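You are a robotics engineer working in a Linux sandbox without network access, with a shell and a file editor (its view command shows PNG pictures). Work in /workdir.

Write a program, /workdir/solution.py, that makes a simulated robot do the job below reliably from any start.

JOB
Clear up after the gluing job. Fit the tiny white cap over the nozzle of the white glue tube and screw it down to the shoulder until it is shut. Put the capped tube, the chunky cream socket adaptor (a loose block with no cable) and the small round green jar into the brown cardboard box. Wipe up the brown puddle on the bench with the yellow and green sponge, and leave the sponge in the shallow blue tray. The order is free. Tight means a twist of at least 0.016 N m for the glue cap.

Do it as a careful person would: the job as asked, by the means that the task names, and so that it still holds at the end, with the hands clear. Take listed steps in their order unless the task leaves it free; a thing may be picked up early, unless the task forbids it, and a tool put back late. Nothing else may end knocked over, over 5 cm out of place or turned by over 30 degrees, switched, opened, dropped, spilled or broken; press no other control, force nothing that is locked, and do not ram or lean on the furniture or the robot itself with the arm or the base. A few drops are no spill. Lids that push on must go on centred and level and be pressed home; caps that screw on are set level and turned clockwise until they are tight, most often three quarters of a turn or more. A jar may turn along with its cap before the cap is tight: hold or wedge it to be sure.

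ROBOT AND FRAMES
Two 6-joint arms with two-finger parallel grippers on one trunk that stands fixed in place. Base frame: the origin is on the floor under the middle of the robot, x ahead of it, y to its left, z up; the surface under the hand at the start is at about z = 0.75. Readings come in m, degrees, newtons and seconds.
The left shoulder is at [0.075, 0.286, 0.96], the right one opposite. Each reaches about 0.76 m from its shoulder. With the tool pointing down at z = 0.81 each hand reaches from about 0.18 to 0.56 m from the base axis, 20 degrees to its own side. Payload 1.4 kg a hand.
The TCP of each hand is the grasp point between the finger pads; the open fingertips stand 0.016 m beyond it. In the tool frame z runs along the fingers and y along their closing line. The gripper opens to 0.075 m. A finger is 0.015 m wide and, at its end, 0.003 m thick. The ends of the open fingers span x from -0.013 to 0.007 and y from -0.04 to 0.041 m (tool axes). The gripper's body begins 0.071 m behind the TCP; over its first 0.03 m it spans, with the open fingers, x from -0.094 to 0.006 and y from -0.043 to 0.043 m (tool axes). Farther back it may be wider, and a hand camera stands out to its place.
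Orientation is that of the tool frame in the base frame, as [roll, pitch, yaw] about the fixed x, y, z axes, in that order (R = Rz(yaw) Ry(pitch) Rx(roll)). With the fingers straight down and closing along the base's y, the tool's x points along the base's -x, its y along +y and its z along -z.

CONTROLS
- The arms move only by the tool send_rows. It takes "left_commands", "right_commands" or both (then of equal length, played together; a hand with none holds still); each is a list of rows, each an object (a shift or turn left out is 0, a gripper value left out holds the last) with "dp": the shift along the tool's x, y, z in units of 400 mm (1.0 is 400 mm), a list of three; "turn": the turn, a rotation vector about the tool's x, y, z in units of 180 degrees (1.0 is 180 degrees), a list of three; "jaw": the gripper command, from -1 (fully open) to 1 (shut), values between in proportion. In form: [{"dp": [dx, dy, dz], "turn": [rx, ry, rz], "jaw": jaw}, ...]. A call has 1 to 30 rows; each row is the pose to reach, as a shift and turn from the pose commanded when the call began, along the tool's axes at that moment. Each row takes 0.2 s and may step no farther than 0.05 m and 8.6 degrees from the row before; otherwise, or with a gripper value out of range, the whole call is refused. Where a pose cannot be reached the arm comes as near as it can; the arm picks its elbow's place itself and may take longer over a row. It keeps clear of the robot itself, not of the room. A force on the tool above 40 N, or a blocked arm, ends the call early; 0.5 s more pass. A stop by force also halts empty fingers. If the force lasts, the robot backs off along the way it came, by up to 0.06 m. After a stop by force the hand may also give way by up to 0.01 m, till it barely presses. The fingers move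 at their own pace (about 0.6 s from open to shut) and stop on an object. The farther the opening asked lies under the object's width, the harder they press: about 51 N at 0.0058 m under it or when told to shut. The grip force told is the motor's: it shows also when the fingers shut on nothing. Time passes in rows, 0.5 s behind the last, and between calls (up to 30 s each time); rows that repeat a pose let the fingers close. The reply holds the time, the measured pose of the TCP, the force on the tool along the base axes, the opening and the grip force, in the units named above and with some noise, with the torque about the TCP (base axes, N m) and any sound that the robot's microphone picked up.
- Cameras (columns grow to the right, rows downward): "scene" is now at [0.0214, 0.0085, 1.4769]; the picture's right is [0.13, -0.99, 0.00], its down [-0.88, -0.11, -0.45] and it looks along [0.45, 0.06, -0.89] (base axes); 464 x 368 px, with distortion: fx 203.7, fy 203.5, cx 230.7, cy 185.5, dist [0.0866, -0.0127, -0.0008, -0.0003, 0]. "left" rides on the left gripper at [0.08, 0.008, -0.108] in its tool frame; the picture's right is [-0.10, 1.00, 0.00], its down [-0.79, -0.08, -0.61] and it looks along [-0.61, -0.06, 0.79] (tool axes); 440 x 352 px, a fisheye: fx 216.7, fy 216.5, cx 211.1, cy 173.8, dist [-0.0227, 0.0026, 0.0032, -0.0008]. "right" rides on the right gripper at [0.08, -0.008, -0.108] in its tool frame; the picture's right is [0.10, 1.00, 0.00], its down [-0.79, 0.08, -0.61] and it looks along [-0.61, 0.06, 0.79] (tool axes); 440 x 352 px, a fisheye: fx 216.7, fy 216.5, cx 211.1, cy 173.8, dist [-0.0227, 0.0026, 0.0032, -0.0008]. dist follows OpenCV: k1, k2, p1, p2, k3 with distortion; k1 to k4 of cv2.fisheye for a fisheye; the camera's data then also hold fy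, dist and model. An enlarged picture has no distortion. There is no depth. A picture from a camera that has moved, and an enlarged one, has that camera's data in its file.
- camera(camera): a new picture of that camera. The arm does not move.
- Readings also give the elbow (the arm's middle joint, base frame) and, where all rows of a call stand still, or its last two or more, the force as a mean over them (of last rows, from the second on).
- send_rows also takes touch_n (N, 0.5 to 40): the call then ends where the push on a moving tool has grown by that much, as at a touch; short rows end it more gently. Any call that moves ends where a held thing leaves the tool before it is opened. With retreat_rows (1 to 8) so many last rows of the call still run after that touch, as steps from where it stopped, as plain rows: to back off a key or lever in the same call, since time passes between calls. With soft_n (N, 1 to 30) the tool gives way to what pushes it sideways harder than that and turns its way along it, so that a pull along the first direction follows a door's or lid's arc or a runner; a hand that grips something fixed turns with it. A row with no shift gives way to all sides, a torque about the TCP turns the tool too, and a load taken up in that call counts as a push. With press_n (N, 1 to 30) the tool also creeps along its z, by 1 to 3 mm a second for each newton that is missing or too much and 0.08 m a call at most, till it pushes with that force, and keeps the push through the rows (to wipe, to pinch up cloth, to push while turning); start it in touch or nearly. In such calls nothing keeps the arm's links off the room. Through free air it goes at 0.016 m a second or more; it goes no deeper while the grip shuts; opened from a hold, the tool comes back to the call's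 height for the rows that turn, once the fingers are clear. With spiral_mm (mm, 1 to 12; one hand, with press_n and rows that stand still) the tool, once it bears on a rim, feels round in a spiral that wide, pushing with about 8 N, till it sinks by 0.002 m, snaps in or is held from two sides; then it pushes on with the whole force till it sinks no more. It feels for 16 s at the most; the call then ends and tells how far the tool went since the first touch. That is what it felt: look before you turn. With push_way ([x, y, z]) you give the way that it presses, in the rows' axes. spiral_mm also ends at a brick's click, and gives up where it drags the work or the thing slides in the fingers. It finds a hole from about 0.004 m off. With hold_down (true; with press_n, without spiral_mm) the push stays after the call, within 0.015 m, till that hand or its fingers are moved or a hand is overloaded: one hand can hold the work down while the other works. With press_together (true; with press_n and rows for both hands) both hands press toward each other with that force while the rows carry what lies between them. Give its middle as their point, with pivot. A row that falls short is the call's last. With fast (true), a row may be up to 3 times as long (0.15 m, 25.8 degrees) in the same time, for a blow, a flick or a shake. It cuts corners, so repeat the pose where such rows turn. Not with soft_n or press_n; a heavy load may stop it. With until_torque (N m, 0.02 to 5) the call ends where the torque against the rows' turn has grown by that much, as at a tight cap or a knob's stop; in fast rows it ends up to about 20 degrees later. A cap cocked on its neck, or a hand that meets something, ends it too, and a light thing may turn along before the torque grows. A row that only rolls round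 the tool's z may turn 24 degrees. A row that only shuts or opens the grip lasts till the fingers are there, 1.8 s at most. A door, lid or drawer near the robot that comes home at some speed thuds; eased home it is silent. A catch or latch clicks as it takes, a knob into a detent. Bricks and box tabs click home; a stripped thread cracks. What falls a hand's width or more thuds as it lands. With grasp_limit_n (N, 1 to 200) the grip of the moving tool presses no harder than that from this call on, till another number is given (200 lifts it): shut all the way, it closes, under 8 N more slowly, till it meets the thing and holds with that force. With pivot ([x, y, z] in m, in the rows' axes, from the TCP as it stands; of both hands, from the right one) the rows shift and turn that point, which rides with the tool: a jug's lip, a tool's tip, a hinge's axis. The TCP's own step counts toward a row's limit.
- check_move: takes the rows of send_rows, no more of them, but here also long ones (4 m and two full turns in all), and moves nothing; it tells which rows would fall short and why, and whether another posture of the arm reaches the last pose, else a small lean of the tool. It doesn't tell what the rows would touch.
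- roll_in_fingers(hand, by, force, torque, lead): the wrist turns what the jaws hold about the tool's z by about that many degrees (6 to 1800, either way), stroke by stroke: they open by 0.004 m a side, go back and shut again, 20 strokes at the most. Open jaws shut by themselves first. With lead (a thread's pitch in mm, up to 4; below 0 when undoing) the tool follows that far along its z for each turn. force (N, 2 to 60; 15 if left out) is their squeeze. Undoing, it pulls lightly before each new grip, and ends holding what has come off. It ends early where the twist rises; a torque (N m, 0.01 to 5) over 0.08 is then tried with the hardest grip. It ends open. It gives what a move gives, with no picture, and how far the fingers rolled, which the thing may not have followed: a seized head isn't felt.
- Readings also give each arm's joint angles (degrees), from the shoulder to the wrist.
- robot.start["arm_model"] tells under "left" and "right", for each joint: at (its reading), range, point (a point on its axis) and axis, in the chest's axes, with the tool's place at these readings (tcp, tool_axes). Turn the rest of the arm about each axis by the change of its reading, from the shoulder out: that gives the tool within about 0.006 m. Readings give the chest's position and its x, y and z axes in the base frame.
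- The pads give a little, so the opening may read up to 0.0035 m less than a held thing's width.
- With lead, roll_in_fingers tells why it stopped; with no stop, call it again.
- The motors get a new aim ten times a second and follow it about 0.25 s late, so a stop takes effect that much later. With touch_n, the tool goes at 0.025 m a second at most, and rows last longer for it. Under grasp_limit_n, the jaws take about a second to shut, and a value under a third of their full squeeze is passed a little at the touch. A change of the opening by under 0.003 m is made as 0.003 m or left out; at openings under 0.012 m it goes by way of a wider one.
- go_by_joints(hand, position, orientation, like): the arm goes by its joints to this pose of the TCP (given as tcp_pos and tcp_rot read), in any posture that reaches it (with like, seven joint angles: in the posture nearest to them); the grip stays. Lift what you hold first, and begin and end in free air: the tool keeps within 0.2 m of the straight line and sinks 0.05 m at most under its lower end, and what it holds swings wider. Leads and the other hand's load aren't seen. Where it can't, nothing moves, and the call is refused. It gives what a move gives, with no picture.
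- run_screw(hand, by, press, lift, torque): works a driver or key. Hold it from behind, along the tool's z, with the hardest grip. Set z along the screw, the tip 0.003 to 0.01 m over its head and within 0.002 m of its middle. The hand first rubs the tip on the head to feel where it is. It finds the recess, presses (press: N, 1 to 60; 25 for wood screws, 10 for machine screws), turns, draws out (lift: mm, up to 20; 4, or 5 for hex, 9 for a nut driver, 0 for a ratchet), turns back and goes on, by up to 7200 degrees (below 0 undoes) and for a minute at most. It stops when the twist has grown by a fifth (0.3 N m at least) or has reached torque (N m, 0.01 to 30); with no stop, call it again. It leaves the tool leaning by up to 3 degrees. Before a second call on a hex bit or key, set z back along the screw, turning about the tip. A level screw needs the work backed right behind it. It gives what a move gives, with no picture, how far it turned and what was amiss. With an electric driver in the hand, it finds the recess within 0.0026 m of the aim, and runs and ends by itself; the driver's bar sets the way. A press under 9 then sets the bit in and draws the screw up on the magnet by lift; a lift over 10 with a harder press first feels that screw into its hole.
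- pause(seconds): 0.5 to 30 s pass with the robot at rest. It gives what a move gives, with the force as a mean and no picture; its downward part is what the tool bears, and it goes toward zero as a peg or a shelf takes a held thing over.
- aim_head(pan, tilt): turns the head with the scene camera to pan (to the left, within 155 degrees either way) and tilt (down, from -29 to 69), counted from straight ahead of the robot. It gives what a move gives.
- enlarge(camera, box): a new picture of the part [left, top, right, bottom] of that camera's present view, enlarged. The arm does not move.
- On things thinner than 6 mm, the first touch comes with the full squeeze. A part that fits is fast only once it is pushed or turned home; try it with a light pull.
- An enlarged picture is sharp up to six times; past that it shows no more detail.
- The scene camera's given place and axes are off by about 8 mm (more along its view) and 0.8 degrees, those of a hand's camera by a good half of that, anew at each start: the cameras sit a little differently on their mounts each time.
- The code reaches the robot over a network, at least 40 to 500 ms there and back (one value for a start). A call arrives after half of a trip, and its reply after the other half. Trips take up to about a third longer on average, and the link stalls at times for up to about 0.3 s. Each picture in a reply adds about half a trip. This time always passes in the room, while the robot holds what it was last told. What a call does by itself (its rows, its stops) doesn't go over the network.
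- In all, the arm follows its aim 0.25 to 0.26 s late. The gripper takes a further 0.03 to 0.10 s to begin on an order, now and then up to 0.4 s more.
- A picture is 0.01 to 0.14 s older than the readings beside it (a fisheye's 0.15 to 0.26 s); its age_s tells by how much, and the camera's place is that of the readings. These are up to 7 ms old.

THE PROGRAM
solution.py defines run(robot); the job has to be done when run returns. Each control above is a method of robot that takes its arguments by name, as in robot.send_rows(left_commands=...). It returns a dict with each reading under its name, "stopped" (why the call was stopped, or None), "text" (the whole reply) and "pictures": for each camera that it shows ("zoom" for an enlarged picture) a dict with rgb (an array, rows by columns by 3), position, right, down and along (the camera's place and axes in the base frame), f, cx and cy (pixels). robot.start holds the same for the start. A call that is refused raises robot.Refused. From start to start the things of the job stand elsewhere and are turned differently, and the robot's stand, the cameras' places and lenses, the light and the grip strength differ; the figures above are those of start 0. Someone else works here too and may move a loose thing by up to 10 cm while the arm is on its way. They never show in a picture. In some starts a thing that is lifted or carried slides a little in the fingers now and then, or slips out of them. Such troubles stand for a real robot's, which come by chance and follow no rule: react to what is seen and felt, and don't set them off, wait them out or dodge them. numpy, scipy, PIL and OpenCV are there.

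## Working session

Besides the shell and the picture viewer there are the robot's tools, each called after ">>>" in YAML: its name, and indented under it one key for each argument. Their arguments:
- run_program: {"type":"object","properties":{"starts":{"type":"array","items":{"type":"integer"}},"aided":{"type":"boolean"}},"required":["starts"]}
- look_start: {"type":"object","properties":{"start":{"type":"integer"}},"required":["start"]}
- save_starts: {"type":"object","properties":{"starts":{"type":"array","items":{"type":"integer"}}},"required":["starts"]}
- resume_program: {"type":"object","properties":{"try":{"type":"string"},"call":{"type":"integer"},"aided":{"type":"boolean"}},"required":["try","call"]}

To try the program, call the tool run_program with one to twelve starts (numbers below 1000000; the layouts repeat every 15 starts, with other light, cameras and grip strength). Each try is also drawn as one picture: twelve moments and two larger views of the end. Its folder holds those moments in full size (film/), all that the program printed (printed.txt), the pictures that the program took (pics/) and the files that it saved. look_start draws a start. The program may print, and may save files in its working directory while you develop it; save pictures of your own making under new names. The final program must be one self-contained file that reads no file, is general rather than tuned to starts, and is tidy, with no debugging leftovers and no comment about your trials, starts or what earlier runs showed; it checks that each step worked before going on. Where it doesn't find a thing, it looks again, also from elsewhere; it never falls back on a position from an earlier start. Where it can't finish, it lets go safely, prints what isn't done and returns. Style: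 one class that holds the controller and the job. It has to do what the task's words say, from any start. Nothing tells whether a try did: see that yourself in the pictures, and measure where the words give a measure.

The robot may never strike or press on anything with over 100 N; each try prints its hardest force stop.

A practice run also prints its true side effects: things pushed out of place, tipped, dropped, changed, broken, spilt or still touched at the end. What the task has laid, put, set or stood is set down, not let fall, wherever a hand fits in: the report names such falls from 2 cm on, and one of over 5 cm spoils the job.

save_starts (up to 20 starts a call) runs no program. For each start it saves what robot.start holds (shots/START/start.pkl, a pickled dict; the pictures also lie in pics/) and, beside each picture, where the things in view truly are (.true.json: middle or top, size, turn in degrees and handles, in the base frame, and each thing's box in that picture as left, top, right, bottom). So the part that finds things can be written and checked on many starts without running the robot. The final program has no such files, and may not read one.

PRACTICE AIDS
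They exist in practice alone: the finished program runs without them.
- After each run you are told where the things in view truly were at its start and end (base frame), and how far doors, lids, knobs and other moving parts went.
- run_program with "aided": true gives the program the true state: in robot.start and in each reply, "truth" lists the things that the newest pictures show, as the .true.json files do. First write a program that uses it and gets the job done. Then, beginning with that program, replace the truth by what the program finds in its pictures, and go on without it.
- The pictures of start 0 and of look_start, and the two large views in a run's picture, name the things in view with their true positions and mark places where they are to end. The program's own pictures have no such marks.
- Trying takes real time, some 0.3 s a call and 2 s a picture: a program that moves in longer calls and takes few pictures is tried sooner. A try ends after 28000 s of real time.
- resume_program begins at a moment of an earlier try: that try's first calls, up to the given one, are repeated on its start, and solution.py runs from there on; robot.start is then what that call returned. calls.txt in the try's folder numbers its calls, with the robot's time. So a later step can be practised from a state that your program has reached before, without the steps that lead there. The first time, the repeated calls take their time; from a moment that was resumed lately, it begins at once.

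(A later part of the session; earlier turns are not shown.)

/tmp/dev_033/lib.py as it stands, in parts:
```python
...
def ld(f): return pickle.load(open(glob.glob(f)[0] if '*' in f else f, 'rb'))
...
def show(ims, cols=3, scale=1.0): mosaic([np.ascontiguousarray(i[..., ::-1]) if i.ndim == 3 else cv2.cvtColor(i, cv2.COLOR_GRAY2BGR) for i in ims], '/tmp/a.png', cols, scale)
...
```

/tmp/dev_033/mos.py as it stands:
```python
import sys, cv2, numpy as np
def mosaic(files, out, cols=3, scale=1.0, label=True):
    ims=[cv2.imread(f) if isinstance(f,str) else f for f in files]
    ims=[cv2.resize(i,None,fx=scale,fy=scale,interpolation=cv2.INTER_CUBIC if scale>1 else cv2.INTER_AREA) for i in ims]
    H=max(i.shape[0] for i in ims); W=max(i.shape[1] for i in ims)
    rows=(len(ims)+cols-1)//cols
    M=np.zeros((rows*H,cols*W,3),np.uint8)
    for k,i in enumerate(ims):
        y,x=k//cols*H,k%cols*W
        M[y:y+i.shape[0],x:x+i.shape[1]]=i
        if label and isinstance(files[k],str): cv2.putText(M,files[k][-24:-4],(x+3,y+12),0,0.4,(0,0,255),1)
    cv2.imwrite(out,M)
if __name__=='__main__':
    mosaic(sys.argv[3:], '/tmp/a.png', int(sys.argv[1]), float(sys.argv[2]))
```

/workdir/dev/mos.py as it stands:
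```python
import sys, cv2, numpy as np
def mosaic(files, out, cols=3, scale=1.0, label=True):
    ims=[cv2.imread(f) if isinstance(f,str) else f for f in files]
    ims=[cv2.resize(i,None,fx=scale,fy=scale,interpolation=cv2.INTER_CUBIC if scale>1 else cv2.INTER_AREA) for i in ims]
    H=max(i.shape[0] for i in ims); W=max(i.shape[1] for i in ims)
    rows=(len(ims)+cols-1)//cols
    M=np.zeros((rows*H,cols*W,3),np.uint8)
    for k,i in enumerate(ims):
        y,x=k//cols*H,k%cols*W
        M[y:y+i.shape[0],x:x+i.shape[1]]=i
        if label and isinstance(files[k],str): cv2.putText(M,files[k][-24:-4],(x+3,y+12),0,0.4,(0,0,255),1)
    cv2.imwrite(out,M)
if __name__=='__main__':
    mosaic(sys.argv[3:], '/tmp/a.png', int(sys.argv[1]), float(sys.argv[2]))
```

```bash
cd /workdir/dev; cat p3_move.py p4_plan.py p5_hand.py
```

```text
    # ---- moves

    def spaced(self, start, rows, step):
        """The rows, with more of them between any that lie too far apart."""
        path, (origin, axes) = [], start
        for pos, rot, jaw in rows:
            spin = rotvec(rot @ axes.T)
            count = int(max(np.linalg.norm(pos - origin) / step, np.degrees(np.linalg.norm(spin)) / 8.4)) + 1
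            path += [(origin + (pos - origin) * part, rotation(spin * part) @ axes, jaw) for part in np.arange(1, count + 1) / count]
            origin, axes = pos, rot
        return path

    def led(self, hand, angles, change, deadband):
        """The reading to aim at for this change of the joints, each led by the lag that its friction causes."""
        return self.forward(hand, angles + change + self.lag[hand] * np.clip(change / deadband, -1, 1) + JOINT_SAG)[:2]

    def glide(self, hand, *poses, step=0.03, opening=None, **options):
        """Goes through these working-frame poses in straight lines."""
        jaw = self.jaw[hand] if opening is None else 1 - 2 * opening / FULL_OPENING
        rows, last = [], self.angles(hand)
        for pos, rot, _ in self.spaced(self.reading(hand), [(*self.as_read(hand, *pose), jaw) for pose in poses], step):
            angles, _ = self.inverse(hand, pos, rot, last)
            rows.append((*self.led(hand, last, angles - last, 0.002), jaw))
            last = angles
        return self.play(hand, self.spaced(self.command[hand], rows, 0.048), **options)

    def trim(self, hand, pos, point=(0, 0, 0), across=0.0006, along=0.0015):
        """Brings a point of the tool to a place with the shoulder and the wrist, which stick less than the elbow."""
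        for _ in range(6):
            now, rot = self.pose(hand)
            error = (pos - now) @ rot - point
            if np.linalg.norm(error[:2]) < across and abs(error[2]) < along:
                break
            angles, change = self.angles(hand), np.zeros(6)
            at, _, points, axes = self.forward(hand, angles)
            effect = rot.T @ np.cross(axes, at + rot @ point - points).T
            used, rows = ([3, 4], [0, 1]) if abs(error[2]) < along else ([1, 3, 4], [0, 1, 2])
            change[used] = np.clip(np.linalg.solve(effect[np.ix_(rows, used)], error[rows]), -0.04, 0.04)
            self.play(hand, self.spaced(self.command[hand], [(*self.led(hand, angles, change, 0.001), self.jaw[hand])], 0.048))
            short = (angles + change - self.angles(hand)) * np.sign(change) * (np.abs(change) > 0.001)
            self.lag[hand] = np.clip(self.lag[hand] + 0.4 * short, 0, 1.6 * JOINT_LAG)

    def grip(self, hand, opening, force=None):
        row = (*self.command[hand], 1 - 2 * min(opening / FULL_OPENING, 1))
        self.play(hand, [row] * 3, **({} if force is None else {'grasp_limit_n': force}))

    def travel(self, hand, pos, rot, opening=None):
        """Goes to a pose along a line in joint space, high enough that hand and load clear what stands on the way."""
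        first, last, (shift, twist) = self.angles(hand), self.solve(hand, pos, rot)[0], self.offset[hand]
        parts = np.linspace(0, 1, int(np.abs(last - first).max() / 0.13) + 3)
        way, rots = self.forward(hand, first + (last - first) * parts[:, None])[:2]
        way, rots, body, load = way + shift, rots @ twist, hand_points(FULL_OPENING), self.load[hand]
        if load:
            body = np.r_[body, (footprint(load.name) - load.pos) @ load.rot]
        body = body @ np.swapaxes(rots, 1, 2)
        floor = (self.ground(way[:, None] + body, load and load.name) + 0.028 - body[..., 2]).max()
        way[:, 2] = np.maximum(way[0, 2] + (way[-1, 2] - way[0, 2]) * parts, floor)
        self.glide(hand, *[(way[0], rots[0])] * 2, *zip(way, rots), step=0.04)
        self.expect(hand, last)
        self.glide(hand, (pos, rot), opening=opening)
        self.check_load(hand)

    def lift(self, hand):
        """Opens fingers that hold no load, and rises a little."""
        if not self.load[hand] and self.jaw[hand] > 0.9:
            self.grip(hand, self.width(hand) + 0.015)
        pos, rot = self.pose(hand)
        self.glide(hand, (np.r_[pos[:2], min(pos[2] + 0.04, 1.0)], rot), step=0.015)

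    def park(self, hand):
        """Takes a hand out of the head's view, and lets its aim start afresh from there."""
        pos, rot = PARK[hand]
        if np.linalg.norm(self.pose(hand)[0] - pos) > 0.04:
            if self.head is None:
                self.glide(hand, (pos, rot), step=0.04)
            else:
                self.travel(hand, pos, rot)
            self.command[hand] = self.reading(hand)
            self.call('go_by_joints', hand=hand, position=self.state[hand + '_tcp_pos'],
                      orientation=self.state[hand + '_tcp_rot'], like=self.state[hand + '_joint angles'])

    # ---- planning

    def ground(self, points, ignore):
        """The height of what stands under each point or near it."""
        height = BENCH + 0.14 * (sample(self.to_tall, plan_pixels(points)) < 0.02)
        for name, thing in self.things.items():
            beyond = np.abs((points - thing.pos) @ turn(UP, thing.yaw)) - np.array(SIZE[name]) / 2
            near = (beyond[..., :2].max(-1) < 0.025) & (name != ignore)
            height = np.maximum(height, near * (thing.pos[2] + SIZE[name][2]))
        return height

    def clearance(self, points, ignore=()):
        """How far each set of points stays from the things on the bench."""
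        gaps = [block_distance(points, name, thing) for name, thing in self.things.items() if name not in ignore]
        tall = sample(self.to_tall, plan_pixels(points))
        return np.min(gaps + [np.hypot(tall, np.maximum(points[..., 2] - BENCH - 0.14, 0))], 0).min(-1)

    def strain(self, hand, pos, rot, opening, ignore=(), rise=0.07):
        """Cost of working at each of these poses: it grows near other things and near the limits of the joints."""
        cost = 0.0
        for lift in (0, rise):
            angles, reached = self.solve(hand, pos + UP * lift, rot)
            room = np.degrees(np.abs(self.arm[hand].limits - angles[..., None]).min(-1))
            cost = cost + np.where(reached, 0, 100) + (np.maximum([8, 8, 28, 8, 8, 15] - room, 0) ** 2).sum(-1) / 500
        points = pos[..., None, :] + hand_points(opening) @ np.swapaxes(rot, -1, -2)
        gap = np.minimum(self.clearance(points, ignore), points[..., -24:, 2].min(-1) - BENCH)
        return cost + (np.maximum(0.02 - gap, 0) / 0.01) ** 3

    def holds(self, name, upright):
        """Tool poses that take a thing, in the thing's frame, and the cost of their lean."""
        yaws = np.arange(0, 360, 20) if name in ('jar', 'cap') else (0,) if upright and name == 'tube' else (0, 180)
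        leans = ((0,), (0,)) if upright else (np.arange(-32, 33, 8), (-8, -4, 0, 4, 8))
        yaw, pitch, roll, rise = (grid.ravel() for grid in np.meshgrid(yaws, *leans, (0, 0.01) if name == 'sponge' else 0))
        rot = turn(UP, yaw) @ DOWN @ turn((1, 0, 0), roll) @ turn((0, 1, 0), pitch)
        lowest = (hand_points(SIZE[name][1])[:4] @ np.swapaxes(rot, 1, 2))[..., 2].min(-1)
        pos = (GRIPS[name].along, 0, 0) + UP * (GRIPS[name].height + rise - lowest)[:, None]
        return pos, rot, (pitch / 20) ** 2 + (roll / 7) ** 2 + 200 * rise

    def best_holds(self, hand, name, upright=False):
        """A few good holds on a thing where it lies, the best first."""
        thing, (pos, rot, cost) = self.things[name], self.holds(name, upright)
        ignore = (name, 'adaptor') if thing.pos[2] > BENCH + 0.02 else (name,)
        cost = cost + self.strain(hand, *carried(thing.pos, thing.yaw, pos, rot), GRIPS[name].opening, ignore)
        return [SimpleNamespace(name=name, pos=pos[k], rot=rot[k], cost=cost[k]) for k in np.argsort(cost)[:20]]

    def best_place(self, hand, hold, places):
        """The best of the places (positions, turns, costs) for a thing that is held so, with the cost."""
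        pos, yaw, cost = places
        opening = GRIPS[hold.name].most + 0.005
        ignore = (hold.name, 'tray') if hold.name == 'sponge' else (hold.name,)
        cost = cost + self.strain(hand, *carried(pos, yaw, hold.pos, hold.rot), opening, ignore)
        return SimpleNamespace(pos=pos[cost.argmin()], yaw=yaw[cost.argmin()], cost=cost.min())

    def best_hold(self, hand, name, places):
        """The hold that serves best both to take a thing and to set it at one of the places."""
        holds = self.best_holds(hand, name)
        for hold in holds:
            hold.cost += self.best_place(hand, hold, places).cost
        return min(holds, key=lambda hold: hold.cost)

    def roomy(self, name, pos, yaws, margin):
        """All pairs of these positions and turns at which a thing fits, with their outlines and a cost for tight ones."""
        pos, yaw = np.repeat(pos, len(yaws), 0), np.tile(yaws, len(pos))
        points = pos[:, None] + footprint(name) @ np.swapaxes(turn(UP, yaw), 1, 2) + UP * 0.008
        gap = self.clearance(points, (name,))
        fits = gap > min(0.006, gap.max() - 0.002)
        return pos[fits], yaw[fits], points[fits], (np.maximum(margin - gap[fits], 0) / 0.008) ** 2

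    def bench_places(self, name, near):
        """Free places on the bare bench, the nearer to a point the better."""
        grid = plan_points(np.argwhere(self.room[::25, ::25] > SIZE[name][1] / 2 + 0.008)[:, ::-1] * 25)
        grid = grid[np.argsort(np.linalg.norm(grid - near, axis=1))[:160]]
        pos, yaw, points, cost = self.roomy(name, grid, np.arange(0, 360, 30.0), 0.03)
        edge = sample(self.room, plan_pixels(points)).min(-1)
        cost = cost + (np.maximum(0.02 - edge, 0) / 0.008) ** 2 + 4 * np.linalg.norm(pos - near, axis=1)
        best = np.argsort(cost)[:900]
        return pos[best], yaw[best], cost[best]

    def box_places(self, name):
        """Free places on the floor of the box, the farther from its middle the better, which leaves room for more."""
        box = self.things['box']
        local = np.array([(x, y, 0.003) for x in np.linspace(-0.063, 0.063, 15) for y in np.linspace(-0.048, 0.048, 13)])
        yaws = box.yaw + np.arange(0, 360, 30 if name == 'jar' else 90)
        pos, yaw, points, cost = self.roomy(name, box.pos + local @ turn(UP, box.yaw).T, yaws, 0.016)
        inside = (np.abs((points - box.pos) @ turn(UP, box.yaw))[..., :2] < np.array(SIZE['box'][:2]) / 2).all((1, 2))
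        return pos, yaw, cost + 100 * ~inside - 12 * np.linalg.norm(pos - box.pos, axis=1)

    def tray_places(self):
        tray = self.things['tray']
        return np.array([tray.pos + UP * 0.002] * 2), tray.yaw + np.array([0, 180]), np.zeros(2)

    # ---- taking and setting down

    def check_load(self, hand):
        load = self.load[hand]
        if load and not GRIPS[load.name].least < self.width(hand) < GRIPS[load.name].most:
            raise RuntimeError('the %s is not held well' % load.name)

    def sight(self, hand, name):
        """Checks with the hand's camera that a thing is still where it was, and notes its exact place."""
        old = self.things[name]
        view = self.look(hand, old.pos + UP * SIZE[name][2] / 2)
        if name == 'cap':
            pos, _, match = fit_round(self.hand_view(hand, old.pos, 40), CAP_STANDING, old.pos, UP, (0.003, 0.003, 0), 0,
                                      scale=0.06)
            new = SimpleNamespace(pos=pos, yaw=old.yaw, match=match)
        else:
            new = fit_thing(view, name, old.pos, old.yaw)
            new.yaw = old.yaw if name == 'jar' else new.yaw
        moved = np.linalg.norm(new.pos - old.pos)
        near, lenience = (0.002, 0.6) if name == 'cap' else (0.003, 0.35)
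        if new.match < LEAST_MATCH[name] * (lenience if moved < near else 1) or moved > 0.012:
            raise RuntimeError('the %s is not where it was' % name)
        self.things[name] = new
        return new

    def pick(self, hand, hold):
        """Takes a thing with this hold and lifts it a little."""
        name, opening, force = hold.name, GRIPS[hold.name].opening, GRIPS[hold.name].force
        if hold.cost > 30:
            raise RuntimeError('the %s hand has no way to take the %s' % (hand, name))
        if not self.sightings[hand]:
            self.calibrate(hand)
        thing = self.things[name]
        pos, rot = carried(thing.pos, thing.yaw, hold.pos, hold.rot)
        self.travel(hand, pos + UP * 0.07, rot, opening)
        thing = self.sight(hand, name)
        pos, rot = carried(thing.pos, thing.yaw, hold.pos, hold.rot)
        self.glide(hand, (pos + UP * (SIZE[name][2] + 0.006), rot), step=0.02)
        thing = self.sight(hand, name)
        pos, rot = carried(thing.pos, thing.yaw, hold.pos, hold.rot)
        self.glide(hand, (pos + UP * (SIZE[name][2] + 0.003), rot), (pos + UP * 0.002, rot), step=0.012)
        if np.linalg.norm(self.pose(hand)[0] - pos) > 0.011:
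            raise RuntimeError('something is in the way at the %s' % name)
        for rise in (0, 0.004):  # fingers that stay too wide have caught what lies under the thing
            self.trim(hand, pos + UP * rise, across=0.0006 if name == 'cap' else 0.0015)
            self.grip(hand, 0, force)
            if self.width(hand) < GRIPS[name].most:
                break
            self.grip(hand, opening)
        if not GRIPS[name].least < self.width(hand) < GRIPS[name].most:
            raise RuntimeError('the fingers have missed the %s' % name)
        pos, rot = self.pose(hand)
        level, closing = turn(UP, thing.yaw), hold.rot[:, 1]
        local = (pos - thing.pos) @ level
        self.load[hand] = SimpleNamespace(name=name, pos=local - closing * ((local - hold.pos) @ closing), rot=level.T @ rot,
                                          home=np.r_[thing.pos[:2], BENCH])
        self.packed.pop(name, None)
        self.glide(hand, (pos + UP * 0.025, rot), step=0.012)
        self.check_load(hand)

    def put(self, hand, place):
        """Sets the hand's load down at a place, lets go and rises."""
        load = self.load[hand]
        pos, rot = carried(place.pos, place.yaw, load.pos, load.rot)
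        self.glide(hand, (np.r_[pos[:2], self.pose(hand)[0][2]], rot), (pos + UP * 0.015, rot), step=0.02)
        self.glide(hand, (pos, rot), step=0.006)
        self.check_load(hand)
        if self.pose(hand)[0][2] - pos[2] > 0.024:  # more than the load can have slid in the fingers
            raise RuntimeError('something is in the way under the %s' % load.name)
        self.grip(hand, GRIPS[load.name].most + 0.005)
        self.things[load.name], self.load[hand] = SimpleNamespace(pos=place.pos, yaw=place.yaw), None
        pos, rot = self.pose(hand)
        for rise in (0.013, 0.022) if load.name == 'sponge' else ():  # the fingers can open wide only above the tray's rim
            self.glide(hand, (pos + UP * rise, rot), step=0.006)
            self.grip(hand, FULL_OPENING)
            if self.width(hand) > FULL_OPENING - 0.002:
                break
            self.grip(hand, GRIPS['sponge'].most + 0.005)
        self.glide(hand, (pos + UP * 0.075, rot), step=0.015)

    def put_on_bench(self, hand, places):
        load = self.load[hand]
        place = self.best_place(hand, load, places)
        pos, rot = carried(place.pos, place.yaw, load.pos, load.rot)
        self.travel(hand, pos + UP * 0.025, rot)
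        self.look(hand, place.pos)
        self.put(hand, place)

    def unhidden(self, hand, view):
        """The mask of the part of a hand's picture that neither the hand nor its load hides."""
        (pos, rot), load = self.pose(hand), self.load[hand]
        block = pos + (corners(load.name, ORIGIN) - load.pos) @ load.rot @ rot.T
        hidden = np.uint8(likeness(view, 'black') > 0.5)
        cv2.fillConvexPoly(hidden, cv2.convexHull(np.int32(project(view, (block[:, None] + block) / 2)).reshape(-1, 2)), 1)
        return 1 - np.float32(cv2.dilate(hidden, np.ones((9, 9)), borderType=cv2.BORDER_CONSTANT, borderValue=1))

    def sight_container(self, hand, name):
        """Finds the box or the tray past the hand's load, first where it was and then all round there."""
        old, view = self.things[name], self.look(hand)
        seen = self.unhidden(hand, view)
        new = fit_thing(view, name, old.pos, old.yaw, seen)
        if new.match < 0.62:
            steps = np.linspace(-0.08, 0.08, 5)
            fits = [fit_thing(view, name, old.pos + (x, y, 0), old.yaw, seen) for x in steps for y in steps]
            new = max([new] + fits, key=lambda fit: fit.match - np.linalg.norm(fit.pos - old.pos))
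        if new.match < LEAST_MATCH[name]:
            raise RuntimeError('the %s is not where it was' % name)
        self.things[name] = new
        self.place_packed()
        return new

    def put_into(self, hand, container, places):
        """Sets the hand's load down in the box or the tray, wherever that has got to."""
        load = self.load[hand]
        for _ in range(4):
            old, place = self.things[container], self.best_place(hand, load, places())
            if place.cost > 30:
                break
            pos, rot = carried(place.pos, place.yaw, load.pos, load.rot)
            over, height = old.pos - 0.022 * rot[:, 0], pos[2] + SIZE[container][2] + 0.025
            if container == 'box':  # only an upright hand sees enough of its rim
                over, height, rot = (old.pos + pos) / 2, height + 0.04 * np.hypot(*rot[:2, 2]), frame(-UP, rot[:, 0])
            self.travel(hand, np.r_[over[:2], height], rot)
            new = self.sight_container(hand, container)
            if np.linalg.norm(new.pos - old.pos) < 0.015 and abs(new.yaw - old.yaw) < 8:
                place.pos = new.pos + turn(UP, new.yaw - old.yaw) @ (place.pos - old.pos)
                place.yaw += new.yaw - old.yaw
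                return self.put(hand, place)
        raise RuntimeError('the %s cannot be set into the %s' % (load.name, container))

    def within_reach(self, hand, name, upright=False):
        """Whether the hand can take a thing where it lies. If not, either hand moves it to where it can."""
        hold = self.best_holds(hand, name, upright)[0]
        if hold.cost < 2.2:
            return True
        pos, yaw, cost = self.bench_places(name, np.r_[self.things[name].pos[:2], BENCH])
        taking = [self.strain(hand, *carried(pos, yaw, *local), GRIPS[name].opening, (name,))
                  for local in list(zip(*self.holds(name, True)[:2]))[:2]]
        cost = cost + 2 * np.min(taking, 0)
        best = np.argsort(cost)[:250]
        places = pos[best], yaw[best], cost[best]
        holds = {helper: self.best_hold(helper, name, places) for helper in HANDS}
        helper = min(HANDS, key=lambda helper: holds[helper].cost)
        if hold.cost < min(holds[helper].cost, 10):
            return True
        self.pick(helper, holds[helper])
        self.put_on_bench(helper, places)
        return False

    def pack(self, name):
        """Puts a thing into the box."""
        if not self.load['left']:
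            if not self.within_reach('left', name):
                return
            self.pick('left', self.best_hold('left', name, self.box_places(name)))
        self.put_into('left', 'box', lambda: self.box_places(name))
        self.note_packing(name)
```

```bash
cd /workdir/dev; cat p6_wipe.py p7_cap.py p8_run.py dev.py; cat e15.py; cat lib.py sm.py
```

```text
    # ---- wiping

    def strokes(self, hold):
        """The sponge's turn and the corners of a loop along which it covers the puddle, with the cost."""
        yaws = np.arange(0, 360, 15.0)
        level = turn(UP, yaws)
        local = self.puddle @ level
        low, high = local.min(1), local.max(1)
        reach = np.maximum((high - low) / 2 - (0.032, 0.0, 0.0), (0.005, 0.03, 0.0))
        loop = ((low + high)[:, None] / 2 + reach[:, None] * [(-1, -1, 0), (-1, 1, 0), (1, 1, 0), (1, -1, 0)]) @ np.swapaxes(level, 1, 2)
        points = loop[:, :, None] + (footprint('sponge') @ np.swapaxes(level, 1, 2))[:, None] + UP * 0.008
        cost = self.strain('right', *carried(loop, np.repeat(yaws[:, None], 4, 1), hold.pos, hold.rot), 0.05, ('sponge',), 0.03)
        cost = (cost + (np.maximum(0.03 - self.clearance(points, ('sponge',)), 0) / 0.012) ** 3).max(1)
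        return yaws[cost.argmin()], loop[cost.argmin()], cost.min()

    def wipe(self):
        holds = self.best_holds('right', 'sponge')
        for hold in holds:
            hold.cost += self.strokes(hold)[2] + self.best_place('right', hold, self.tray_places()).cost
        self.pick('right', min(holds, key=lambda hold: hold.cost))
        load = self.load['right']
        yaw, loop, cost = self.strokes(load)
        if cost > 20:
            raise RuntimeError('there is no room to wipe')
        way, rot = carried(loop, yaw, load.pos, load.rot)
        self.travel('right', way[0] + UP * 0.02, rot)
        self.look('right', loop.mean(0))
        self.glide('right', (way[0] - UP * 0.004, rot), step=0.008)
        self.glide('right', *[(pos - UP * 0.005, rot) for pos in [*way[1:], way[0]] * 4], step=0.016)
        self.glide('right', (way[0] + UP * 0.025, rot), step=0.012)
        self.check_load('right')
        self.put_sponge_away()

    def put_sponge_away(self):
        if not self.load['right']:
            self.pick('right', self.best_hold('right', 'sponge', self.tray_places()))
        self.put_into('right', 'tray', self.tray_places)

    # ---- capping

    def in_tool(self, hand, base, axis):
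        pos, rot = self.pose(hand)
        return (base - pos) @ rot, axis @ rot

    def from_tool(self, hand, base, axis):
        pos, rot = self.pose(hand)
        return pos + rot @ base, rot @ axis

    def fit_held(self, view, shape, base, axis, across, depth, tilt, gaps, least):
        """Fits a round body whose place is known so well across the line of sight and along it."""
        spread = (frame(base - view.pos, view.rot[:, 0]) * (*np.broadcast_to(across, 2), depth)).T
        base, axis, match = fit_round(view, shape, base, axis, spread, tilt, gaps)
        if match < least:
            raise RuntimeError('the tube or its cap is not seen where it should be')
        return base, axis

    def present_tube(self):
        """Holds the tube nozzle up where the right hand can work on it, and looks how it sits in the fingers."""
        load = self.load['left']
        spots = STATION + np.array([(x, y, 0) for x in np.linspace(-0.04, 0.06, 6) for y in np.linspace(-0.06, 0.04, 6)])
        rots = np.array([turn(np.cross(UP, out), 12) @ frame(out, -UP) for out in (spots - self.arm['left'].points[0]) * (1, 1, 0)])
        tail = spots[:, None] + (footprint('tube') - load.pos) @ load.rot @ np.swapaxes(rots, 1, 2)
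        cost = self.strain('left', spots, rots, 0.04, ('tube',), 0) + (np.maximum(0.03 - self.clearance(tail, ('tube',)), 0) / 0.01) ** 3
        room = sample(self.room, plan_pixels(spots)[None])[0]
        if 'cap' in self.things:
            cost += (np.maximum(0.11 - np.linalg.norm((spots - self.things['cap'].pos)[:, :2], axis=1), 0) / 0.02) ** 2
        best = (cost + 10 * np.linalg.norm(spots - STATION, axis=1) - 40 * np.minimum(room, 0.06)).argmin()
        self.travel('left', spots[best], rots[best])
        self.nozzle = (TUBE_RIM - load.pos) @ load.rot, TUBE_AXIS @ load.rot
        base, axis = self.from_tool('left', *self.nozzle)
        view = self.hand_view('left', base + axis * 0.01, 45)
        shape = NOZZLE_BELOW if 'cap' in self.things else TUBE_BELOW
        base, axis = self.fit_held(view, shape, base, axis, (0.001, 0.004), 0.0005, (2, 0.5), (0.0006, 0.0003), 0.3)
        self.nozzle, self.link = self.in_tool('left', base, axis), None
        out = unit(rots[best][:, 2] * (1, 1, 0))
        self.things['upright'] = SimpleNamespace(pos=np.r_[base[:2], base[2] + 0.03 - SIZE['upright'][2]] - out * 0.06,
                                                 yaw=np.degrees(np.arctan2(out[1], out[0])))

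    def sight_tube(self, bare):
        """Finds the tube's rim with both hands' cameras, and with it how their ideas of the working frame differ.

        Returns the two pictures, and the rim and the axis for the right hand. Bare tells that the nozzle is in view.
        """
        base, axis = self.from_tool('left', *self.nozzle)
        below = self.hand_view('left', base + axis * 0.018, 37)
        base, axis = self.fit_held(below, NOZZLE_BELOW if bare else TUBE_BELOW, base, axis, (0.0005, 0.0015), 0.0001,
                                   (1 if bare else 0.3, 0), (0.0005, 0.0003), 0.35)
        self.nozzle = self.in_tool('left', base, axis)
        if self.link is None:
            above = self.hand_view('right', base + axis * 0.02, 55)
            self.link = self.fit_held(above, SHOULDER, base, axis, 0.009, 0.009, 0, (0.002, 0.0007), 0.5)[0] - base, np.zeros(3)
        else:
            above = self.hand_view('right', base + self.link[0] + axis * 0.018, 37)
        rim, upward = self.fit_held(above, NOZZLE_ABOVE if bare else SHOULDER, base + self.link[0], unit(axis + self.link[1]),
                                    0.002, 0.0001, 4 if bare else 0, (0.0008, 0.0003), 0.4)
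        if np.linalg.norm(upward - axis) > 0.09:  # the tube has tipped in the fingers, which shows best from above
            self.nozzle, axis = self.in_tool('left', base, upward), upward
        self.link = rim - base, upward - axis
        return above, below, rim, upward

    def sight_nozzle(self, stage):
        """Where the neck's top and axis are for the right hand, and the cap's axis."""
        above, below, rim, axis = self.sight_tube(stage < 3)
        mouth, cap_axis = self.from_tool('right', *self.cap)
        if stage < 3:
            mouth, cap_axis = self.fit_held(above, CAP_HELD, mouth, cap_axis, 0.0008, 0.0002, (0.4, 1.5), (0.0005, 0.0003), 0.3)
            self.cap = self.in_tool('right', mouth, cap_axis)
        if 0 < stage < 4:  # the left camera tells the right one's error in depth
            guess = mouth - self.link[0]
            seen = self.fit_held(below, CAP_MOUTH, guess, unit(cap_axis - self.link[1]), 0.002, 0.0001, 1, (0.001, 0.0003), 0.4)[0]
            depth, sight = unit(rim - above.pos), unit(seen - below.pos)
            across = np.cross(depth, sight)
            error = depth * (np.cross(guess - seen, sight) @ across) / (across @ across)
            rim, self.link = rim + error, (self.link[0] + error, self.link[1])
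        return rim + axis * NECK_TOP, axis, cap_axis

    def seat_cap(self):
        """Brings the cap over the nozzle and lowers it onto the neck in steps, looking before each."""
        load = self.load['right']
        self.cap = (-UP * CAP_SUNK - load.pos) @ load.rot, UP @ load.rot
        self.hover(self.cap[0][2] + 0.042)
        for stage, height in enumerate((0.021, 0.017, 0.009, 0.003, 0.001, -0.002)):
            neck, axis, cap_axis = self.sight_nozzle(stage)
            rot, lean = self.pose('right')[1], np.cross(cap_axis, axis)
            rot = rotation(lean) @ rot if np.linalg.norm(lean) > 0.02 else rot
            self.glide('right', (neck + axis * height - rot @ self.cap[0], rot), step=0.01)
            self.trim('right', neck + axis * height, self.cap[0], 0.0004, 0.0015 if height > 0 else 0.004)
            for hand in HANDS:
                self.check_load(hand)
        self.load['right'], self.to_turn = None, 360
        del self.things['cap']
        self.roll(90, 2 * TIGHT_TWIST)

    def hover(self, height, opening=None):
        """Brings the right hand over the held tube's rim, along its axis."""
        base, axis = self.from_tool('left', *self.nozzle)
        self.travel('right', base + axis * height, frame(-axis, heading(-140)), opening)
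        self.look('right', base - UP * 0.08)

    def roll(self, degrees, twist):
        """Turns the right tool clockwise about the cap's axis. Tells whether this twist stopped it."""
        (pos, rot), parts = self.pose('right'), np.linspace(0, 1, int(degrees / 7.5) + 2)[1:]
        rots = rot @ turn(UP, degrees * parts)
        way = pos + (rot - rots) @ self.cap[0] + np.outer(parts, rot[:, 2]) * PITCH * degrees / 360
        stopped = self.glide('right', *zip(way, rots), until_torque=twist)
        self.to_turn -= np.degrees(rotvec(rot.T @ self.pose('right')[1])[2])
        self.check_load('left')
        return stopped

    def cap_stands_proud(self, view):
        """Whether a picture of the left camera plainly shows a gap between the cap and the shoulder."""
        base, axis = self.from_tool('left', *self.nozzle)
        spread = frame(axis, view.rot[:, 0]).T * [[0.0007], [0.00001], [0.002]]
        mouth, _, match = fit_round(view, CAP_SIDE, base + axis * CAP_LOOSE, axis, spread, 0.5, (0.0006, 0.0002))
        return match > 0.6 and -0.0004 < (mouth - base) @ axis - CAP_LOOSE < 0.002

    def face_cap(self):
        """Brings the open right fingers to either side of the cap's collar. Returns the left camera's picture."""
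        self.grip('right', CAP_OPENING)
        self.cap = COLLAR_HOLD + UP * PITCH * np.clip(self.to_turn / 360, 0, 1), -UP
        for _ in range(4):
            rim, axis = np.add(self.from_tool('left', *self.nozzle), self.link)
            rot = frame(-axis, heading(-160))  # turned any less, the back of the hand meets the other hand
            self.glide('right', (rim - rot @ self.cap[0], rot), step=0.01)
            _, below, rim, _ = self.sight_tube(False)
            if np.linalg.norm(self.from_tool('right', *self.cap)[0] - rim) < 0.007:
                break
        self.trim('right', rim, self.cap[0], 0.001, 0.001)
        return below

    def take_collar(self):
        """Grips the cap's collar. Too small or too great a width tells that the right camera is out in depth."""
        for _ in range(4):
            self.grip('right', 0, 20)
            width = self.width('right')
            deeper = 0.003 if width < 0.0094 else -0.004 if width > 0.0135 else 0
            self.link = self.link[0] + self.camera_pose('right')[1][:, 2] * deeper, self.link[1]
            if 0.008 < width < 0.0135:
                return
            self.face_cap()
        self.to_turn = None
        raise RuntimeError('the cap is not on the nozzle')

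    def screw_cap(self):
        """Turns the cap, stroke by stroke, until it is down and the twist has stopped it three times there."""
        stops = 0
        for _ in range(16):
            below = self.face_cap()
            if stops >= 3 and not self.cap_stands_proud(below):
                return
            self.take_collar()
            stopped = self.roll(70, TIGHT_TWIST * (1 if self.to_turn < 120 else 2))
            stops = stops + (1 if self.to_turn < 60 else 0.4) if stopped else max(stops - 1, 0)
        raise RuntimeError('the cap does not get tight')

    def close_tube(self):
        if self.to_turn is None:
            self.seek('cap')
        if not all(self.within_reach(hand, name, True) for hand, name in zip(HANDS, ('tube', 'cap')) if name in self.things):
            return
        self.pick('left', self.best_holds('left', 'tube', True)[0])
        self.present_tube()
        if 'cap' in self.things:
            self.pick('right', self.best_holds('right', 'cap', True)[0])
            self.seat_cap()
        else:  # a cap that is nowhere on the bench is felt for on the nozzle
            self.to_turn = 360 if self.to_turn is None else self.to_turn
            self.hover(0.06, CAP_OPENING)
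            self.sight_tube(False)
        self.screw_cap()
        self.tight = True
        self.lift('right')
        self.park('right')
        del self.things['upright']
        self.pack('tube')

    # ---- the job

    def chores(self):
        """What is still to do, in order: its wording, the things that it needs and the step that does it."""
        chores = [(len(self.puddle), 'wipe up the puddle', ('sponge', 'tray'), self.wipe),
                  (not self.inside('sponge', 'tray'), 'leave the sponge in the tray', ('sponge', 'tray'), self.put_sponge_away),
                  (not self.tight, 'cap the tube', ('tube',), self.close_tube)]
        chores += [(name not in self.packed, 'put the %s into the box' % name, (name, 'box'), lambda name=name: self.pack(name))
                   for name in CARGO]
        return [chore[1:] for chore in chores if chore[0]]

    def seek(self, name):
        """Looks with the hands' cameras, from several places, for a thing that the head has not seen."""
        for hand, side in (('right', -0.12), ('right', -0.36), ('left', 0.12), ('left', 0.36)):
            if name in self.things:
                break
            if not self.sightings[hand]:
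                self.calibrate(hand)
            spot = np.array([0.44, side, BENCH])
            self.travel(hand, spot + UP * 0.17, frame(-UP, (0, side, 0)), FULL_OPENING)
            view = self.look(hand, spot)
            if name == 'cap':
                image, seen = top_view(view)
                self.find_cap(overhead(image, view.pos), cv2.erode(np.uint8(seen), np.ones((41, 41))) * (self.room > 0.006))
            elif thing := locate(view, name):
                self.things[name] = thing
                if name in CARGO:
                    self.note_packing(name)
            if name in self.things or abs(side) > 0.3:
                self.park(hand)

    def let_go(self):
        """Sets down what the hands still hold, and takes them clear."""
        for hand in reversed(HANDS):
            load = self.load[hand]
            try:
                if load and self.width(hand) > GRIPS[load.name].least / 2:
                    self.lift(hand)
                    self.put_on_bench(hand, self.bench_places(load.name, load.home))
            except (RuntimeError, self.robot.Refused) as trouble:
                print('Setback:', trouble)
            self.load[hand] = None
            self.lift(hand)
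            self.park(hand)
            self.things.pop('upright', None)

    def run(self):
        attempts = Counter()
        while attempts[None] < 3:
            wording = None
            try:
                self.survey()
                todo = [chore for chore in self.chores() if attempts[chore[0]] < 7]
                if not todo:
                    break
                wording, needs, step = todo[0]
                attempts[wording] += 1
                for name in needs:
                    self.seek(name)
                    if name not in self.things:
                        raise RuntimeError('the %s is not found' % name)
                if wording in [chore[0] for chore in self.chores()]:
                    step()
            except (RuntimeError, self.robot.Refused) as trouble:
                print('Setback:', trouble)
                attempts[None] += wording is None
                self.let_go()
        for wording, _, _ in self.chores():
            print('Not done:', wording)

import pickle, time
np.set_printoptions(suppress=True, precision=4, linewidth=200)
def mm(v): return np.round(np.asarray(v) * 1000, 1)
TNAMES = {'tube': 'screen glue tube', 'cap': 'glue cap', 'adaptor': 'cream socket adaptor', 'jar': 'flux jar', 'sponge': 'sponge', 'tray': 'parts tray', 'box': 'box for repaired phones'}
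LOG = open('log.txt', 'w', buffering=1)
def log(*a): print(*a, file=LOG)
MAX_SETBACKS = 4
class Dev(Job):
    count = 0
    def __init__(self, robot):
        self.truth = {}
        self.note(robot.start)
        super().__init__(robot)
    def note(self, reply):
        for t in reply.get('truth') or []:
            if 'centre' in t: self.truth[t['name']] = t
    def call(self, control, **a):
        self.count += 1 + bool(self.stirred and a.get('camera') in HANDS)
        r = super().call(control, **a)
        self.note(r)
        if control not in ('enlarge', 'camera', 'aim_head'):
            for h in [h for h in HANDS if h + '_commands' in a or a.get('hand') == h]:
                p, R = self.reading(h)
                log('#%d %.0fs %s %s' % (self.count, r['clock'], control[:4], h[0]), len(a.get(h + '_commands', ())), 'at', mm(self.pose(h)[0]), 'F', r[h + '_ft_force'], *(('L', mm(self.pose('left')[0]), r['left_ft_force']) if h == 'right' and 'upright' in self.things else ()), 'w', r[h + '_width'], r[h + '_gripper_force'], r['stopped'] or '', {k: v for k, v in a.items() if 'commands' not in k and control == 'send_rows'} or '')
            extra = [l for l in r['text'].split('\n') if not l.startswith(('left_', 'right_', 'left joints', 'right joints', 'chest', 'head', 'clock'))]
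            if extra: log('    TEXT', extra)
        return r
    def register(self, hand, view):
        before = self.offset[hand]
        ok = super().register(hand, view)
        log('  reg', hand, ok and self.matched, mm(self.offset[hand][0]), 'change', mm(self.offset[hand][0] - before[0]), np.degrees(rotvec(before[1].T @ self.offset[hand][1])).round(1))
        self.keep(hand[0], view=SimpleNamespace(**{k: v for k, v in vars(view).items() if k != 'likeness'}), hand=hand)
        return ok
    def fit_fingers(self, hand, view):
        r = super().fit_fingers(hand, view); log('  fingers', hand, mm(r[0]), round(r[1], 2)); return r
    def survey(self):
        self.checkpoint(); t0 = time.time(); super().survey()
        log('SURVEY #%d %.0fs' % (self.count, time.time() - t0), ' '.join('%s %d,%d%s %.0f q%.2f' % (n[:3], *mm(t.pos[:2]), '^' * bool(t.pos[2] > 0.77), t.yaw, getattr(t, 'match', 0)) for n, t in self.things.items()), 'wet', len(self.puddle), 'packed', list(self.packed))
        self.keep('survey', plan=self.plan.rgb, head=self.head)
    def sight(self, hand, name):
        old = self.things[name]; t = super().sight(hand, name)
        log('  sight', name, mm(t.pos - old.pos), '%.1f q%.2f' % (t.yaw - old.yaw, t.match)); return t
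    def sight_container(self, hand, name):
        old = self.things[name]; t = super().sight_container(hand, name)
        log('  sight', name, mm(t.pos - old.pos), '%.1f q%.2f' % (t.yaw - old.yaw, t.match)); return t
    def pick(self, hand, hold):
        log('PICK', hand, hold.name, 'cost %.1f' % hold.cost, 'z', hold.rot[:, 2].round(2), 'x', hold.rot[:, 0].round(2)); super().pick(hand, hold); self.tr(hold.name)
    def put(self, hand, place):
        name = self.load[hand].name
        log('PUT', hand, name, mm(place.pos), '%.0f cost %.1f' % (place.yaw, place.cost)); super().put(hand, place)
    def fit_held(self, view, shape, base, axis, across, depth, tilt, gaps, least):
        spread = (frame(base - view.pos, view.rot[:, 0]) * (*np.broadcast_to(across, 2), depth)).T
        b, a, q = fit_round(view, shape, base, axis, spread, tilt, gaps)
        names = {k: v for k, v in globals().items() if k.startswith(('SHOULDER', 'NOZZLE', 'CAP_', 'TUBE_B'))}
        tag = next((k for k, v in names.items() if v is shape), 'BODY')
        LOG.write(' |%s q%.2f %.1f %.0fd' % (tag[:8], q, 1000 * np.linalg.norm(b - base), np.degrees(np.linalg.norm(a - axis))) + '\n' * (not self.link_ok()))
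        im = vars(view).setdefault('drawn', view.rgb.copy()); num = vars(view).setdefault('num', '%03d%s' % (self.count, tag[:3]))
        p, o, sg = round_body(view, b[None], a[None], shape)
        for u, g in zip(project(view, p[0]), sg): cv2.circle(im, tuple(np.int32(np.round(u))), 1, {1: (255, 0, 0), -1: (0, 0, 255), 0: (0, 200, 0)}[g], -1)
        cv2.imwrite('m%s.png' % num, im[..., ::-1])
        pickle.dump(dict(view=SimpleNamespace(**{k: v for k, v in vars(view).items() if k != 'drawn'}), args=(shape, base, axis, across, depth, tilt, gaps), out=(b, a, q)), open('f%03d_%s.pkl' % (self.count, tag), 'wb'))
        if q < least: raise RuntimeError('the tube or its cap is not seen where it should be')
        return b, a
    def sight_nozzle(self, stage):
        neck, axis, cap_axis = super().sight_nozzle(stage); gap = self.from_tool('right', *self.cap)[0] - neck
        log('  STAGE', stage, 'h %.1f' % (gap @ axis * 1000), 'lat', mm(gap - axis * (gap @ axis)), 'tilt', np.degrees(np.cross(cap_axis, axis)).round(1), 'cap', mm(self.cap[0]), 'nozzle', mm(self.nozzle[0]), self.nozzle[1].round(2), 'link', mm(self.link[0]), self.short('cap', 'tube'), 'lag', np.degrees(self.lag['right']).round(2))
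        return neck, axis, cap_axis
    def roll(self, degrees, twist):
        before = self.pose('right')[1]
        r = super().roll(degrees, twist)
        log('  STROKE', r, '%.0f' % np.degrees(rotvec(before.T @ self.pose('right')[1])[2]), 'w', mm(self.width('right')), self.state['right_gripper_force'], twist, 'link', mm(self.link[0]), 'nozzle', mm(self.nozzle[0]), self.short('cap', 'tube'))
        return r
    def screw_cap(self):
        self.checkpoint(); super().screw_cap()
    def face_cap(self):
        view = super().face_cap()
        base, axis = self.from_tool('left', *self.nozzle)
        spread = frame(axis, view.rot[:, 0]).T * [[0.0007], [0.00001], [0.002]]
        mouth, _, match = fit_round(view, CAP_SIDE, base + axis * CAP_LOOSE, axis, spread, 0.5, (0.0006, 0.0002))
        log(' |H %s q%.2f' % (mm((mouth - base) @ axis) if match > 0.6 else None, match)); return view
    def seek(self, name):
        known = name in self.things; super().seek(name)
        if not known: log('SEEK', name, name in self.things)
    def let_go(self):
        import traceback; log('SETBACK #%d' % self.count, [l.split()[-1] for l in traceback.format_exc().split('\n') if l.startswith('  File')][1:], traceback.format_exc().strip().split('\n')[-1][14:90]); self.setbacks = getattr(self, 'setbacks', 0) + 1
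        if self.setbacks > MAX_SETBACKS: raise SystemExit(0)
        super().let_go()
    def keep(self, tag, **data):
        pickle.dump(dict(data, truth=dict(self.truth), pose={h: self.pose(h) for h in HANDS}, things=dict(self.things), load=dict(self.load), mount=dict(self.mount), state={k: v for k, v in self.state.items() if k not in ('pictures', 'text')}), open('k%03d_%s.pkl' % (self.count, tag), 'wb'))
    def short(self, *names):
        return ' '.join('%s %d,%d,%d y%.0f t%s' % (n, *mm(t['centre']), t.get('yaw') or 0, t.get('tilt')) for n in names for t in [self.truth.get(TNAMES[n])] if t)
    def link_ok(self): return False
    def tr(self, *names):
        for n in names:
            t = self.truth.get(TNAMES[n])
            if t: log('  truth', n, t['centre'], 'yaw', t.get('yaw'), 'tilt', t.get('tilt'), t.get('foot_top_z'))
    def checkpoint(self, **extra):
        if self.head is None: return
        vars(self.plan).pop('likeness', None)
        d = {k: v for k, v in self.__dict__.items() if k not in ('robot', 'sift')}
        pickle.dump((d, extra), open('cp%03d.pkl' % self.count, 'wb')); log('checkpoint', self.count)
    @classmethod
    def resume(cls, robot, path):
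        self = cls.__new__(cls); d, extra = pickle.load(open(path, 'rb'))
        self.__dict__.update(d); self.robot = robot; self.sift = cv2.SIFT_create(contrastThreshold=0.01)
        return self, SimpleNamespace(**extra)
def run(robot):
    job = Dev(robot); job.survey()
    for h in HANDS:
        try: job.calibrate(h)
        except RuntimeError as e: print(h, e); job.park(h); continue
        pos, rot = job.pose(h); out = []
        for w in (0.02, 0.035, 0.07):
            job.grip(h, w); s, q = job.fit_fingers(h, job.hand_view(h, job.pose(h)[0], 75)); out.append('%s' % mm(s))
        job.grip(h, 0.04)
        job.glide(h, (np.r_[pos[:2], BENCH + 0.035], DOWN), step=0.01); job.look(h, np.r_[pos[:2], BENCH])
        zs = []
        for z in (0.02, 0.012, 0.006, 0.002):
            job.glide(h, (np.r_[pos[:2], BENCH + z], DOWN), step=0.004); zs.append('%.1f(%.0f)' % (job.pose(h)[0][2] * 1000 - 750, job.state[h + '_ft_force'][2]))
        print(h, ' '.join(out), 'z', ' '.join(zs), 'head z', round(job.head.pos[2], 4))
        job.lift(h); job.park(h)
import glob, pickle, sys, os
src = ''.join(open(f).read() for f in sorted(glob.glob('/workdir/dev/p[0-8]_*.py')))
exec(compile(src, 'lib_src', 'exec'), globals())
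np.set_printoptions(suppress=True, precision=4, linewidth=200)
from mos import mosaic
def mm(v): return np.round(np.asarray(v) * 1000, 1)
def ld(f): return pickle.load(open(glob.glob(f)[0] if '*' in f else f, 'rb'))
def offline(start=0):
    return Job(SimpleNamespace(start=ld('/workdir/shots/%d/start.pkl' % start)))
def show(ims, cols=3, scale=1.0): mosaic([np.ascontiguousarray(i[..., ::-1]) if i.ndim == 3 else cv2.cvtColor(i, cv2.COLOR_GRAY2BGR) for i in ims], '/tmp/a.png', cols, scale)
def draw(view, shape, base, axis, k=2, im=None):
    im = cv2.resize(view.rgb, None, fx=k, fy=k, interpolation=cv2.INTER_CUBIC) if im is None else im
    p, o, s = round_body(view, np.array([base]), np.array([axis]), shape)
    for u, sg in zip(project(view, p[0]), s): cv2.circle(im, tuple(np.int32(np.round((u + 0.5) * k - 0.5))), 1, {1: (255, 0, 0), -1: (0, 0, 255), 0: (0, 200, 0)}[sg], -1)
    return im
import sys, glob, re
for pat in sys.argv[1:]:
  for d in sorted(glob.glob('/workdir/runs/%s*' % pat), key=lambda f: (f.split('_start')[0], int(f.split('start')[1]))):
    try: L = open(d + '/log.txt').read()
    except FileNotFoundError: continue
    out = []
    for line in L.split('\n'):
        if line.startswith('PICK'): w = line.split(); out.append('%s:%s%s' % (w[1][0].upper(), w[2][:3], '(%s)' % w[4] if float(w[4]) > 2 else ''))
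        elif line.startswith('SEEK'): out.append(line[:40])
        elif line.startswith('SETBACK'): out.append('\n    !!' + re.sub(r"[',]", '', line[8:200]) + '\n   ')
        elif line.startswith('  sight') and float(line.split('q')[-1]) < 0.4: out.append('q' + line.split('q')[-1])
        elif line.startswith('  sight') and max(abs(float(v)) for v in re.search(r'\[(.*)\]', line).group(1).split()) > 20: out.append('moved' + re.sub(' +', ' ', re.search(r'\[.*\]', line).group(0)))
        elif line.startswith('  STAGE') and line.split()[1] in '2345':
            lat = [float(v) for v in re.search(r'lat \[(.*?)\]', line).group(1).split()]; out.append('s%.1f' % sum(v * v for v in lat) ** .5)
        elif line.startswith('  STROKE'): w = line.split(); out.append('w%s:%s%s' % (w[4], w[2], '*' if w[1] == 'True' else ''))
        elif line.startswith(' |H ') and out and 'None' not in line:
            out[-1] = out[-1].split('/')[0] + '/' + line.split()[1]
        elif 'stopped in row' in line and 'TEXT' in line and 'torque grew' not in line and 'left the tool' not in line: out.append(line[:150])
    q = {}
    for tag, v in re.findall(r'\|(\w+) q(-?[\d.]+)', L): q[tag] = min(q.get(tag, 9), float(v))
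    last = [l for l in L.split('\n') if l.startswith('SURVEY')]
    calls = re.findall(r'^#(\d+) (\d+)s', L, re.M)
    print(d.split('/')[-1], calls[-1] if calls else '', ' '.join(out), '| low', {k: v for k, v in q.items() if v < 0.56}, '|', re.sub(r"[',]", '', last[-1][last[-1].index('wet'):]) if last else '')
```

```bash
cd /workdir/dev; cat data.py t10.py sub.py | head -80; ls ../runs | tail -32 | tr '\n' ' '; ls ../runs/041_start42 | grep -v png | tr '\n' ' '; grep -c "left the tool" ../runs/0[2-4]*/log.txt | grep -v ":0" | tr '\n' ' '; ls ../runs/0[2-4]*/log.txt | wc -l
```

```text
from lib import *
exec(open('x_common.py').read().split('def look')[0])
NAMES = {'tube': TUBE, 'cap': CAP, 'adaptor': ADP, 'jar': 'flux jar', 'sponge': 'sponge', 'tray': 'parts tray', 'box': 'box for repaired phones'}
RUNS = sorted(glob.glob('/workdir/runs/01[78]_start*'), key=lambda f: int(f.split('start')[1]) % 15)
def true(d, name):
    t = d['truth'].get(NAMES[name])
    if not t: return None
    yaw = t.get('yaw')
    if name == 'sponge':
        c = np.array(t['corners']); e = np.roll(c, -1, 0) - c; e = e[np.linalg.norm(e[:, :2], axis=1).argmax()]; yaw = np.degrees(np.arctan2(e[1], e[0]))
    return np.array(t['centre']), yaw
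def plan_of(s): return overhead(s['plan'], s['head'].pos)
def drawthing(view, name, t, im=None, k=1):
    im = cv2.resize(view.rgb, None, fx=k, fy=k, interpolation=cv2.INTER_CUBIC) if im is None else im
    for part in PARTS[name]:
        p, o = outline(part); R = turn(UP, t.yaw); p, o = t.pos + p @ R.T, o @ R.T
        p[:, 2] -= (part[6] - part[5]) / 1000 * (((view.pos - p) * o).sum(-1) > 0)
        for u in project(view, p): cv2.circle(im, tuple(np.int32(np.round((u + .5) * k - .5))), 1, (255, 0, 0), -1)
    return im
from lib import *
import time
def restore(path):
    j=Job.__new__(Job); j.__dict__.update(ld(path)[0]); return j
if __name__ == '__main__':
  for f in sys.argv[1:]:
    j=restore('/workdir/runs/' + f)
    print(f,{n:(mm(t.pos[:2]),round(t.yaw)) for n,t in j.things.items() if n in('jar','box','tube','adaptor')})
    pos,yaw,cost=j.box_places('jar'); print(len(pos),cost.min(), mm(pos[cost.argmin()]))
    t0=time.time(); h=j.best_hold('left','jar',(pos,yaw,cost)); p=j.best_place('left',h,(pos,yaw,cost))
    P,R=carried(p.pos,p.yaw,h.pos,h.rot)
    print('  %.1f'%h.cost,h.rot[:,2].round(2),'place %.1f'%p.cost,mm(p.pos),round(p.yaw),'gap',mm(j.clearance((P+hand_points(0.056)@R.T)[None],('jar',))),'%.1fs'%(time.time()-t0))
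def sub(f,a,b):
    s=open(f).read(); assert s.count(a)==1,(f,a,s.count(a)); open(f,'w').write(s.replace(a,b))
def between(f,a,b,new):
    s=open(f).read(); assert s.count(a)==1,(f,a,s.count(a)); i=s.index(a); j=s.index(b,i+1) if b else len(s); open(f,'w').write(s[:i]+new+s[j:])
034_start11 034_start13 034_start14 034_start5 034_start6 034_start8 034_start9 035_start10 035_start11 035_start12 035_start13 035_start6 035_start9 036_start11 037_start11 038_start11 039_start11 040_start11 041_start31 041_start32 041_start33 041_start34 041_start37 041_start42 042_start32 043_start31 044_start31 045_start11 045_start31 045_start32 045_start34 045_start42 calls.txt cp044.pkl cp070.pkl cp099.pkl cp125.pkl cp162.pkl cp188.pkl film k009_survey.pkl k015_r.pkl k019_r.pkl k022_r.pkl k030_r.pkl k038_r.pkl k050_survey.pkl k054_r.pkl k057_r.pkl k066_r.pkl k076_survey.pkl k082_l.pkl k088_l.pkl k094_l.pkl k102_survey.pkl k108_l.pkl k114_l.pkl k120_l.pkl k128_survey.pkl k132_r.pkl k136_r.pkl k145_l.pkl k151_l.pkl k157_l.pkl k165_survey.pkl k171_l.pkl k177_l.pkl k183_l.pkl k191_survey.pkl k197_l.pkl k203_l.pkl k209_l.pkl log.txt pics printed.txt solution.py ../runs/028_start0/log.txt:3 ../runs/032_start0/log.txt:3 ../runs/032_start1/log.txt:2 ../runs/033_start7/log.txt:2 ../runs/034_start13/log.txt:2 ../runs/035_start10/log.txt:2 ../runs/039_start11/log.txt:2 ../runs/041_start31/log.txt:6 ../runs/041_start32/log.txt:2 ../runs/041_start34/log.txt:2 50
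```

```bash
cd /workdir/dev; cat > t12.py <<'E'
from lib import *
fs = ['041_start42/k076_survey.pkl', '041_start31/k076_survey.pkl', '041_start34/k107_survey.pkl', '041_start32/k197_survey.pkl']
show([ld('/workdir/runs/' + f)['plan'] for f in fs], 2, 0.7)
E
python3 t12.py
```

```text
(no output)
```

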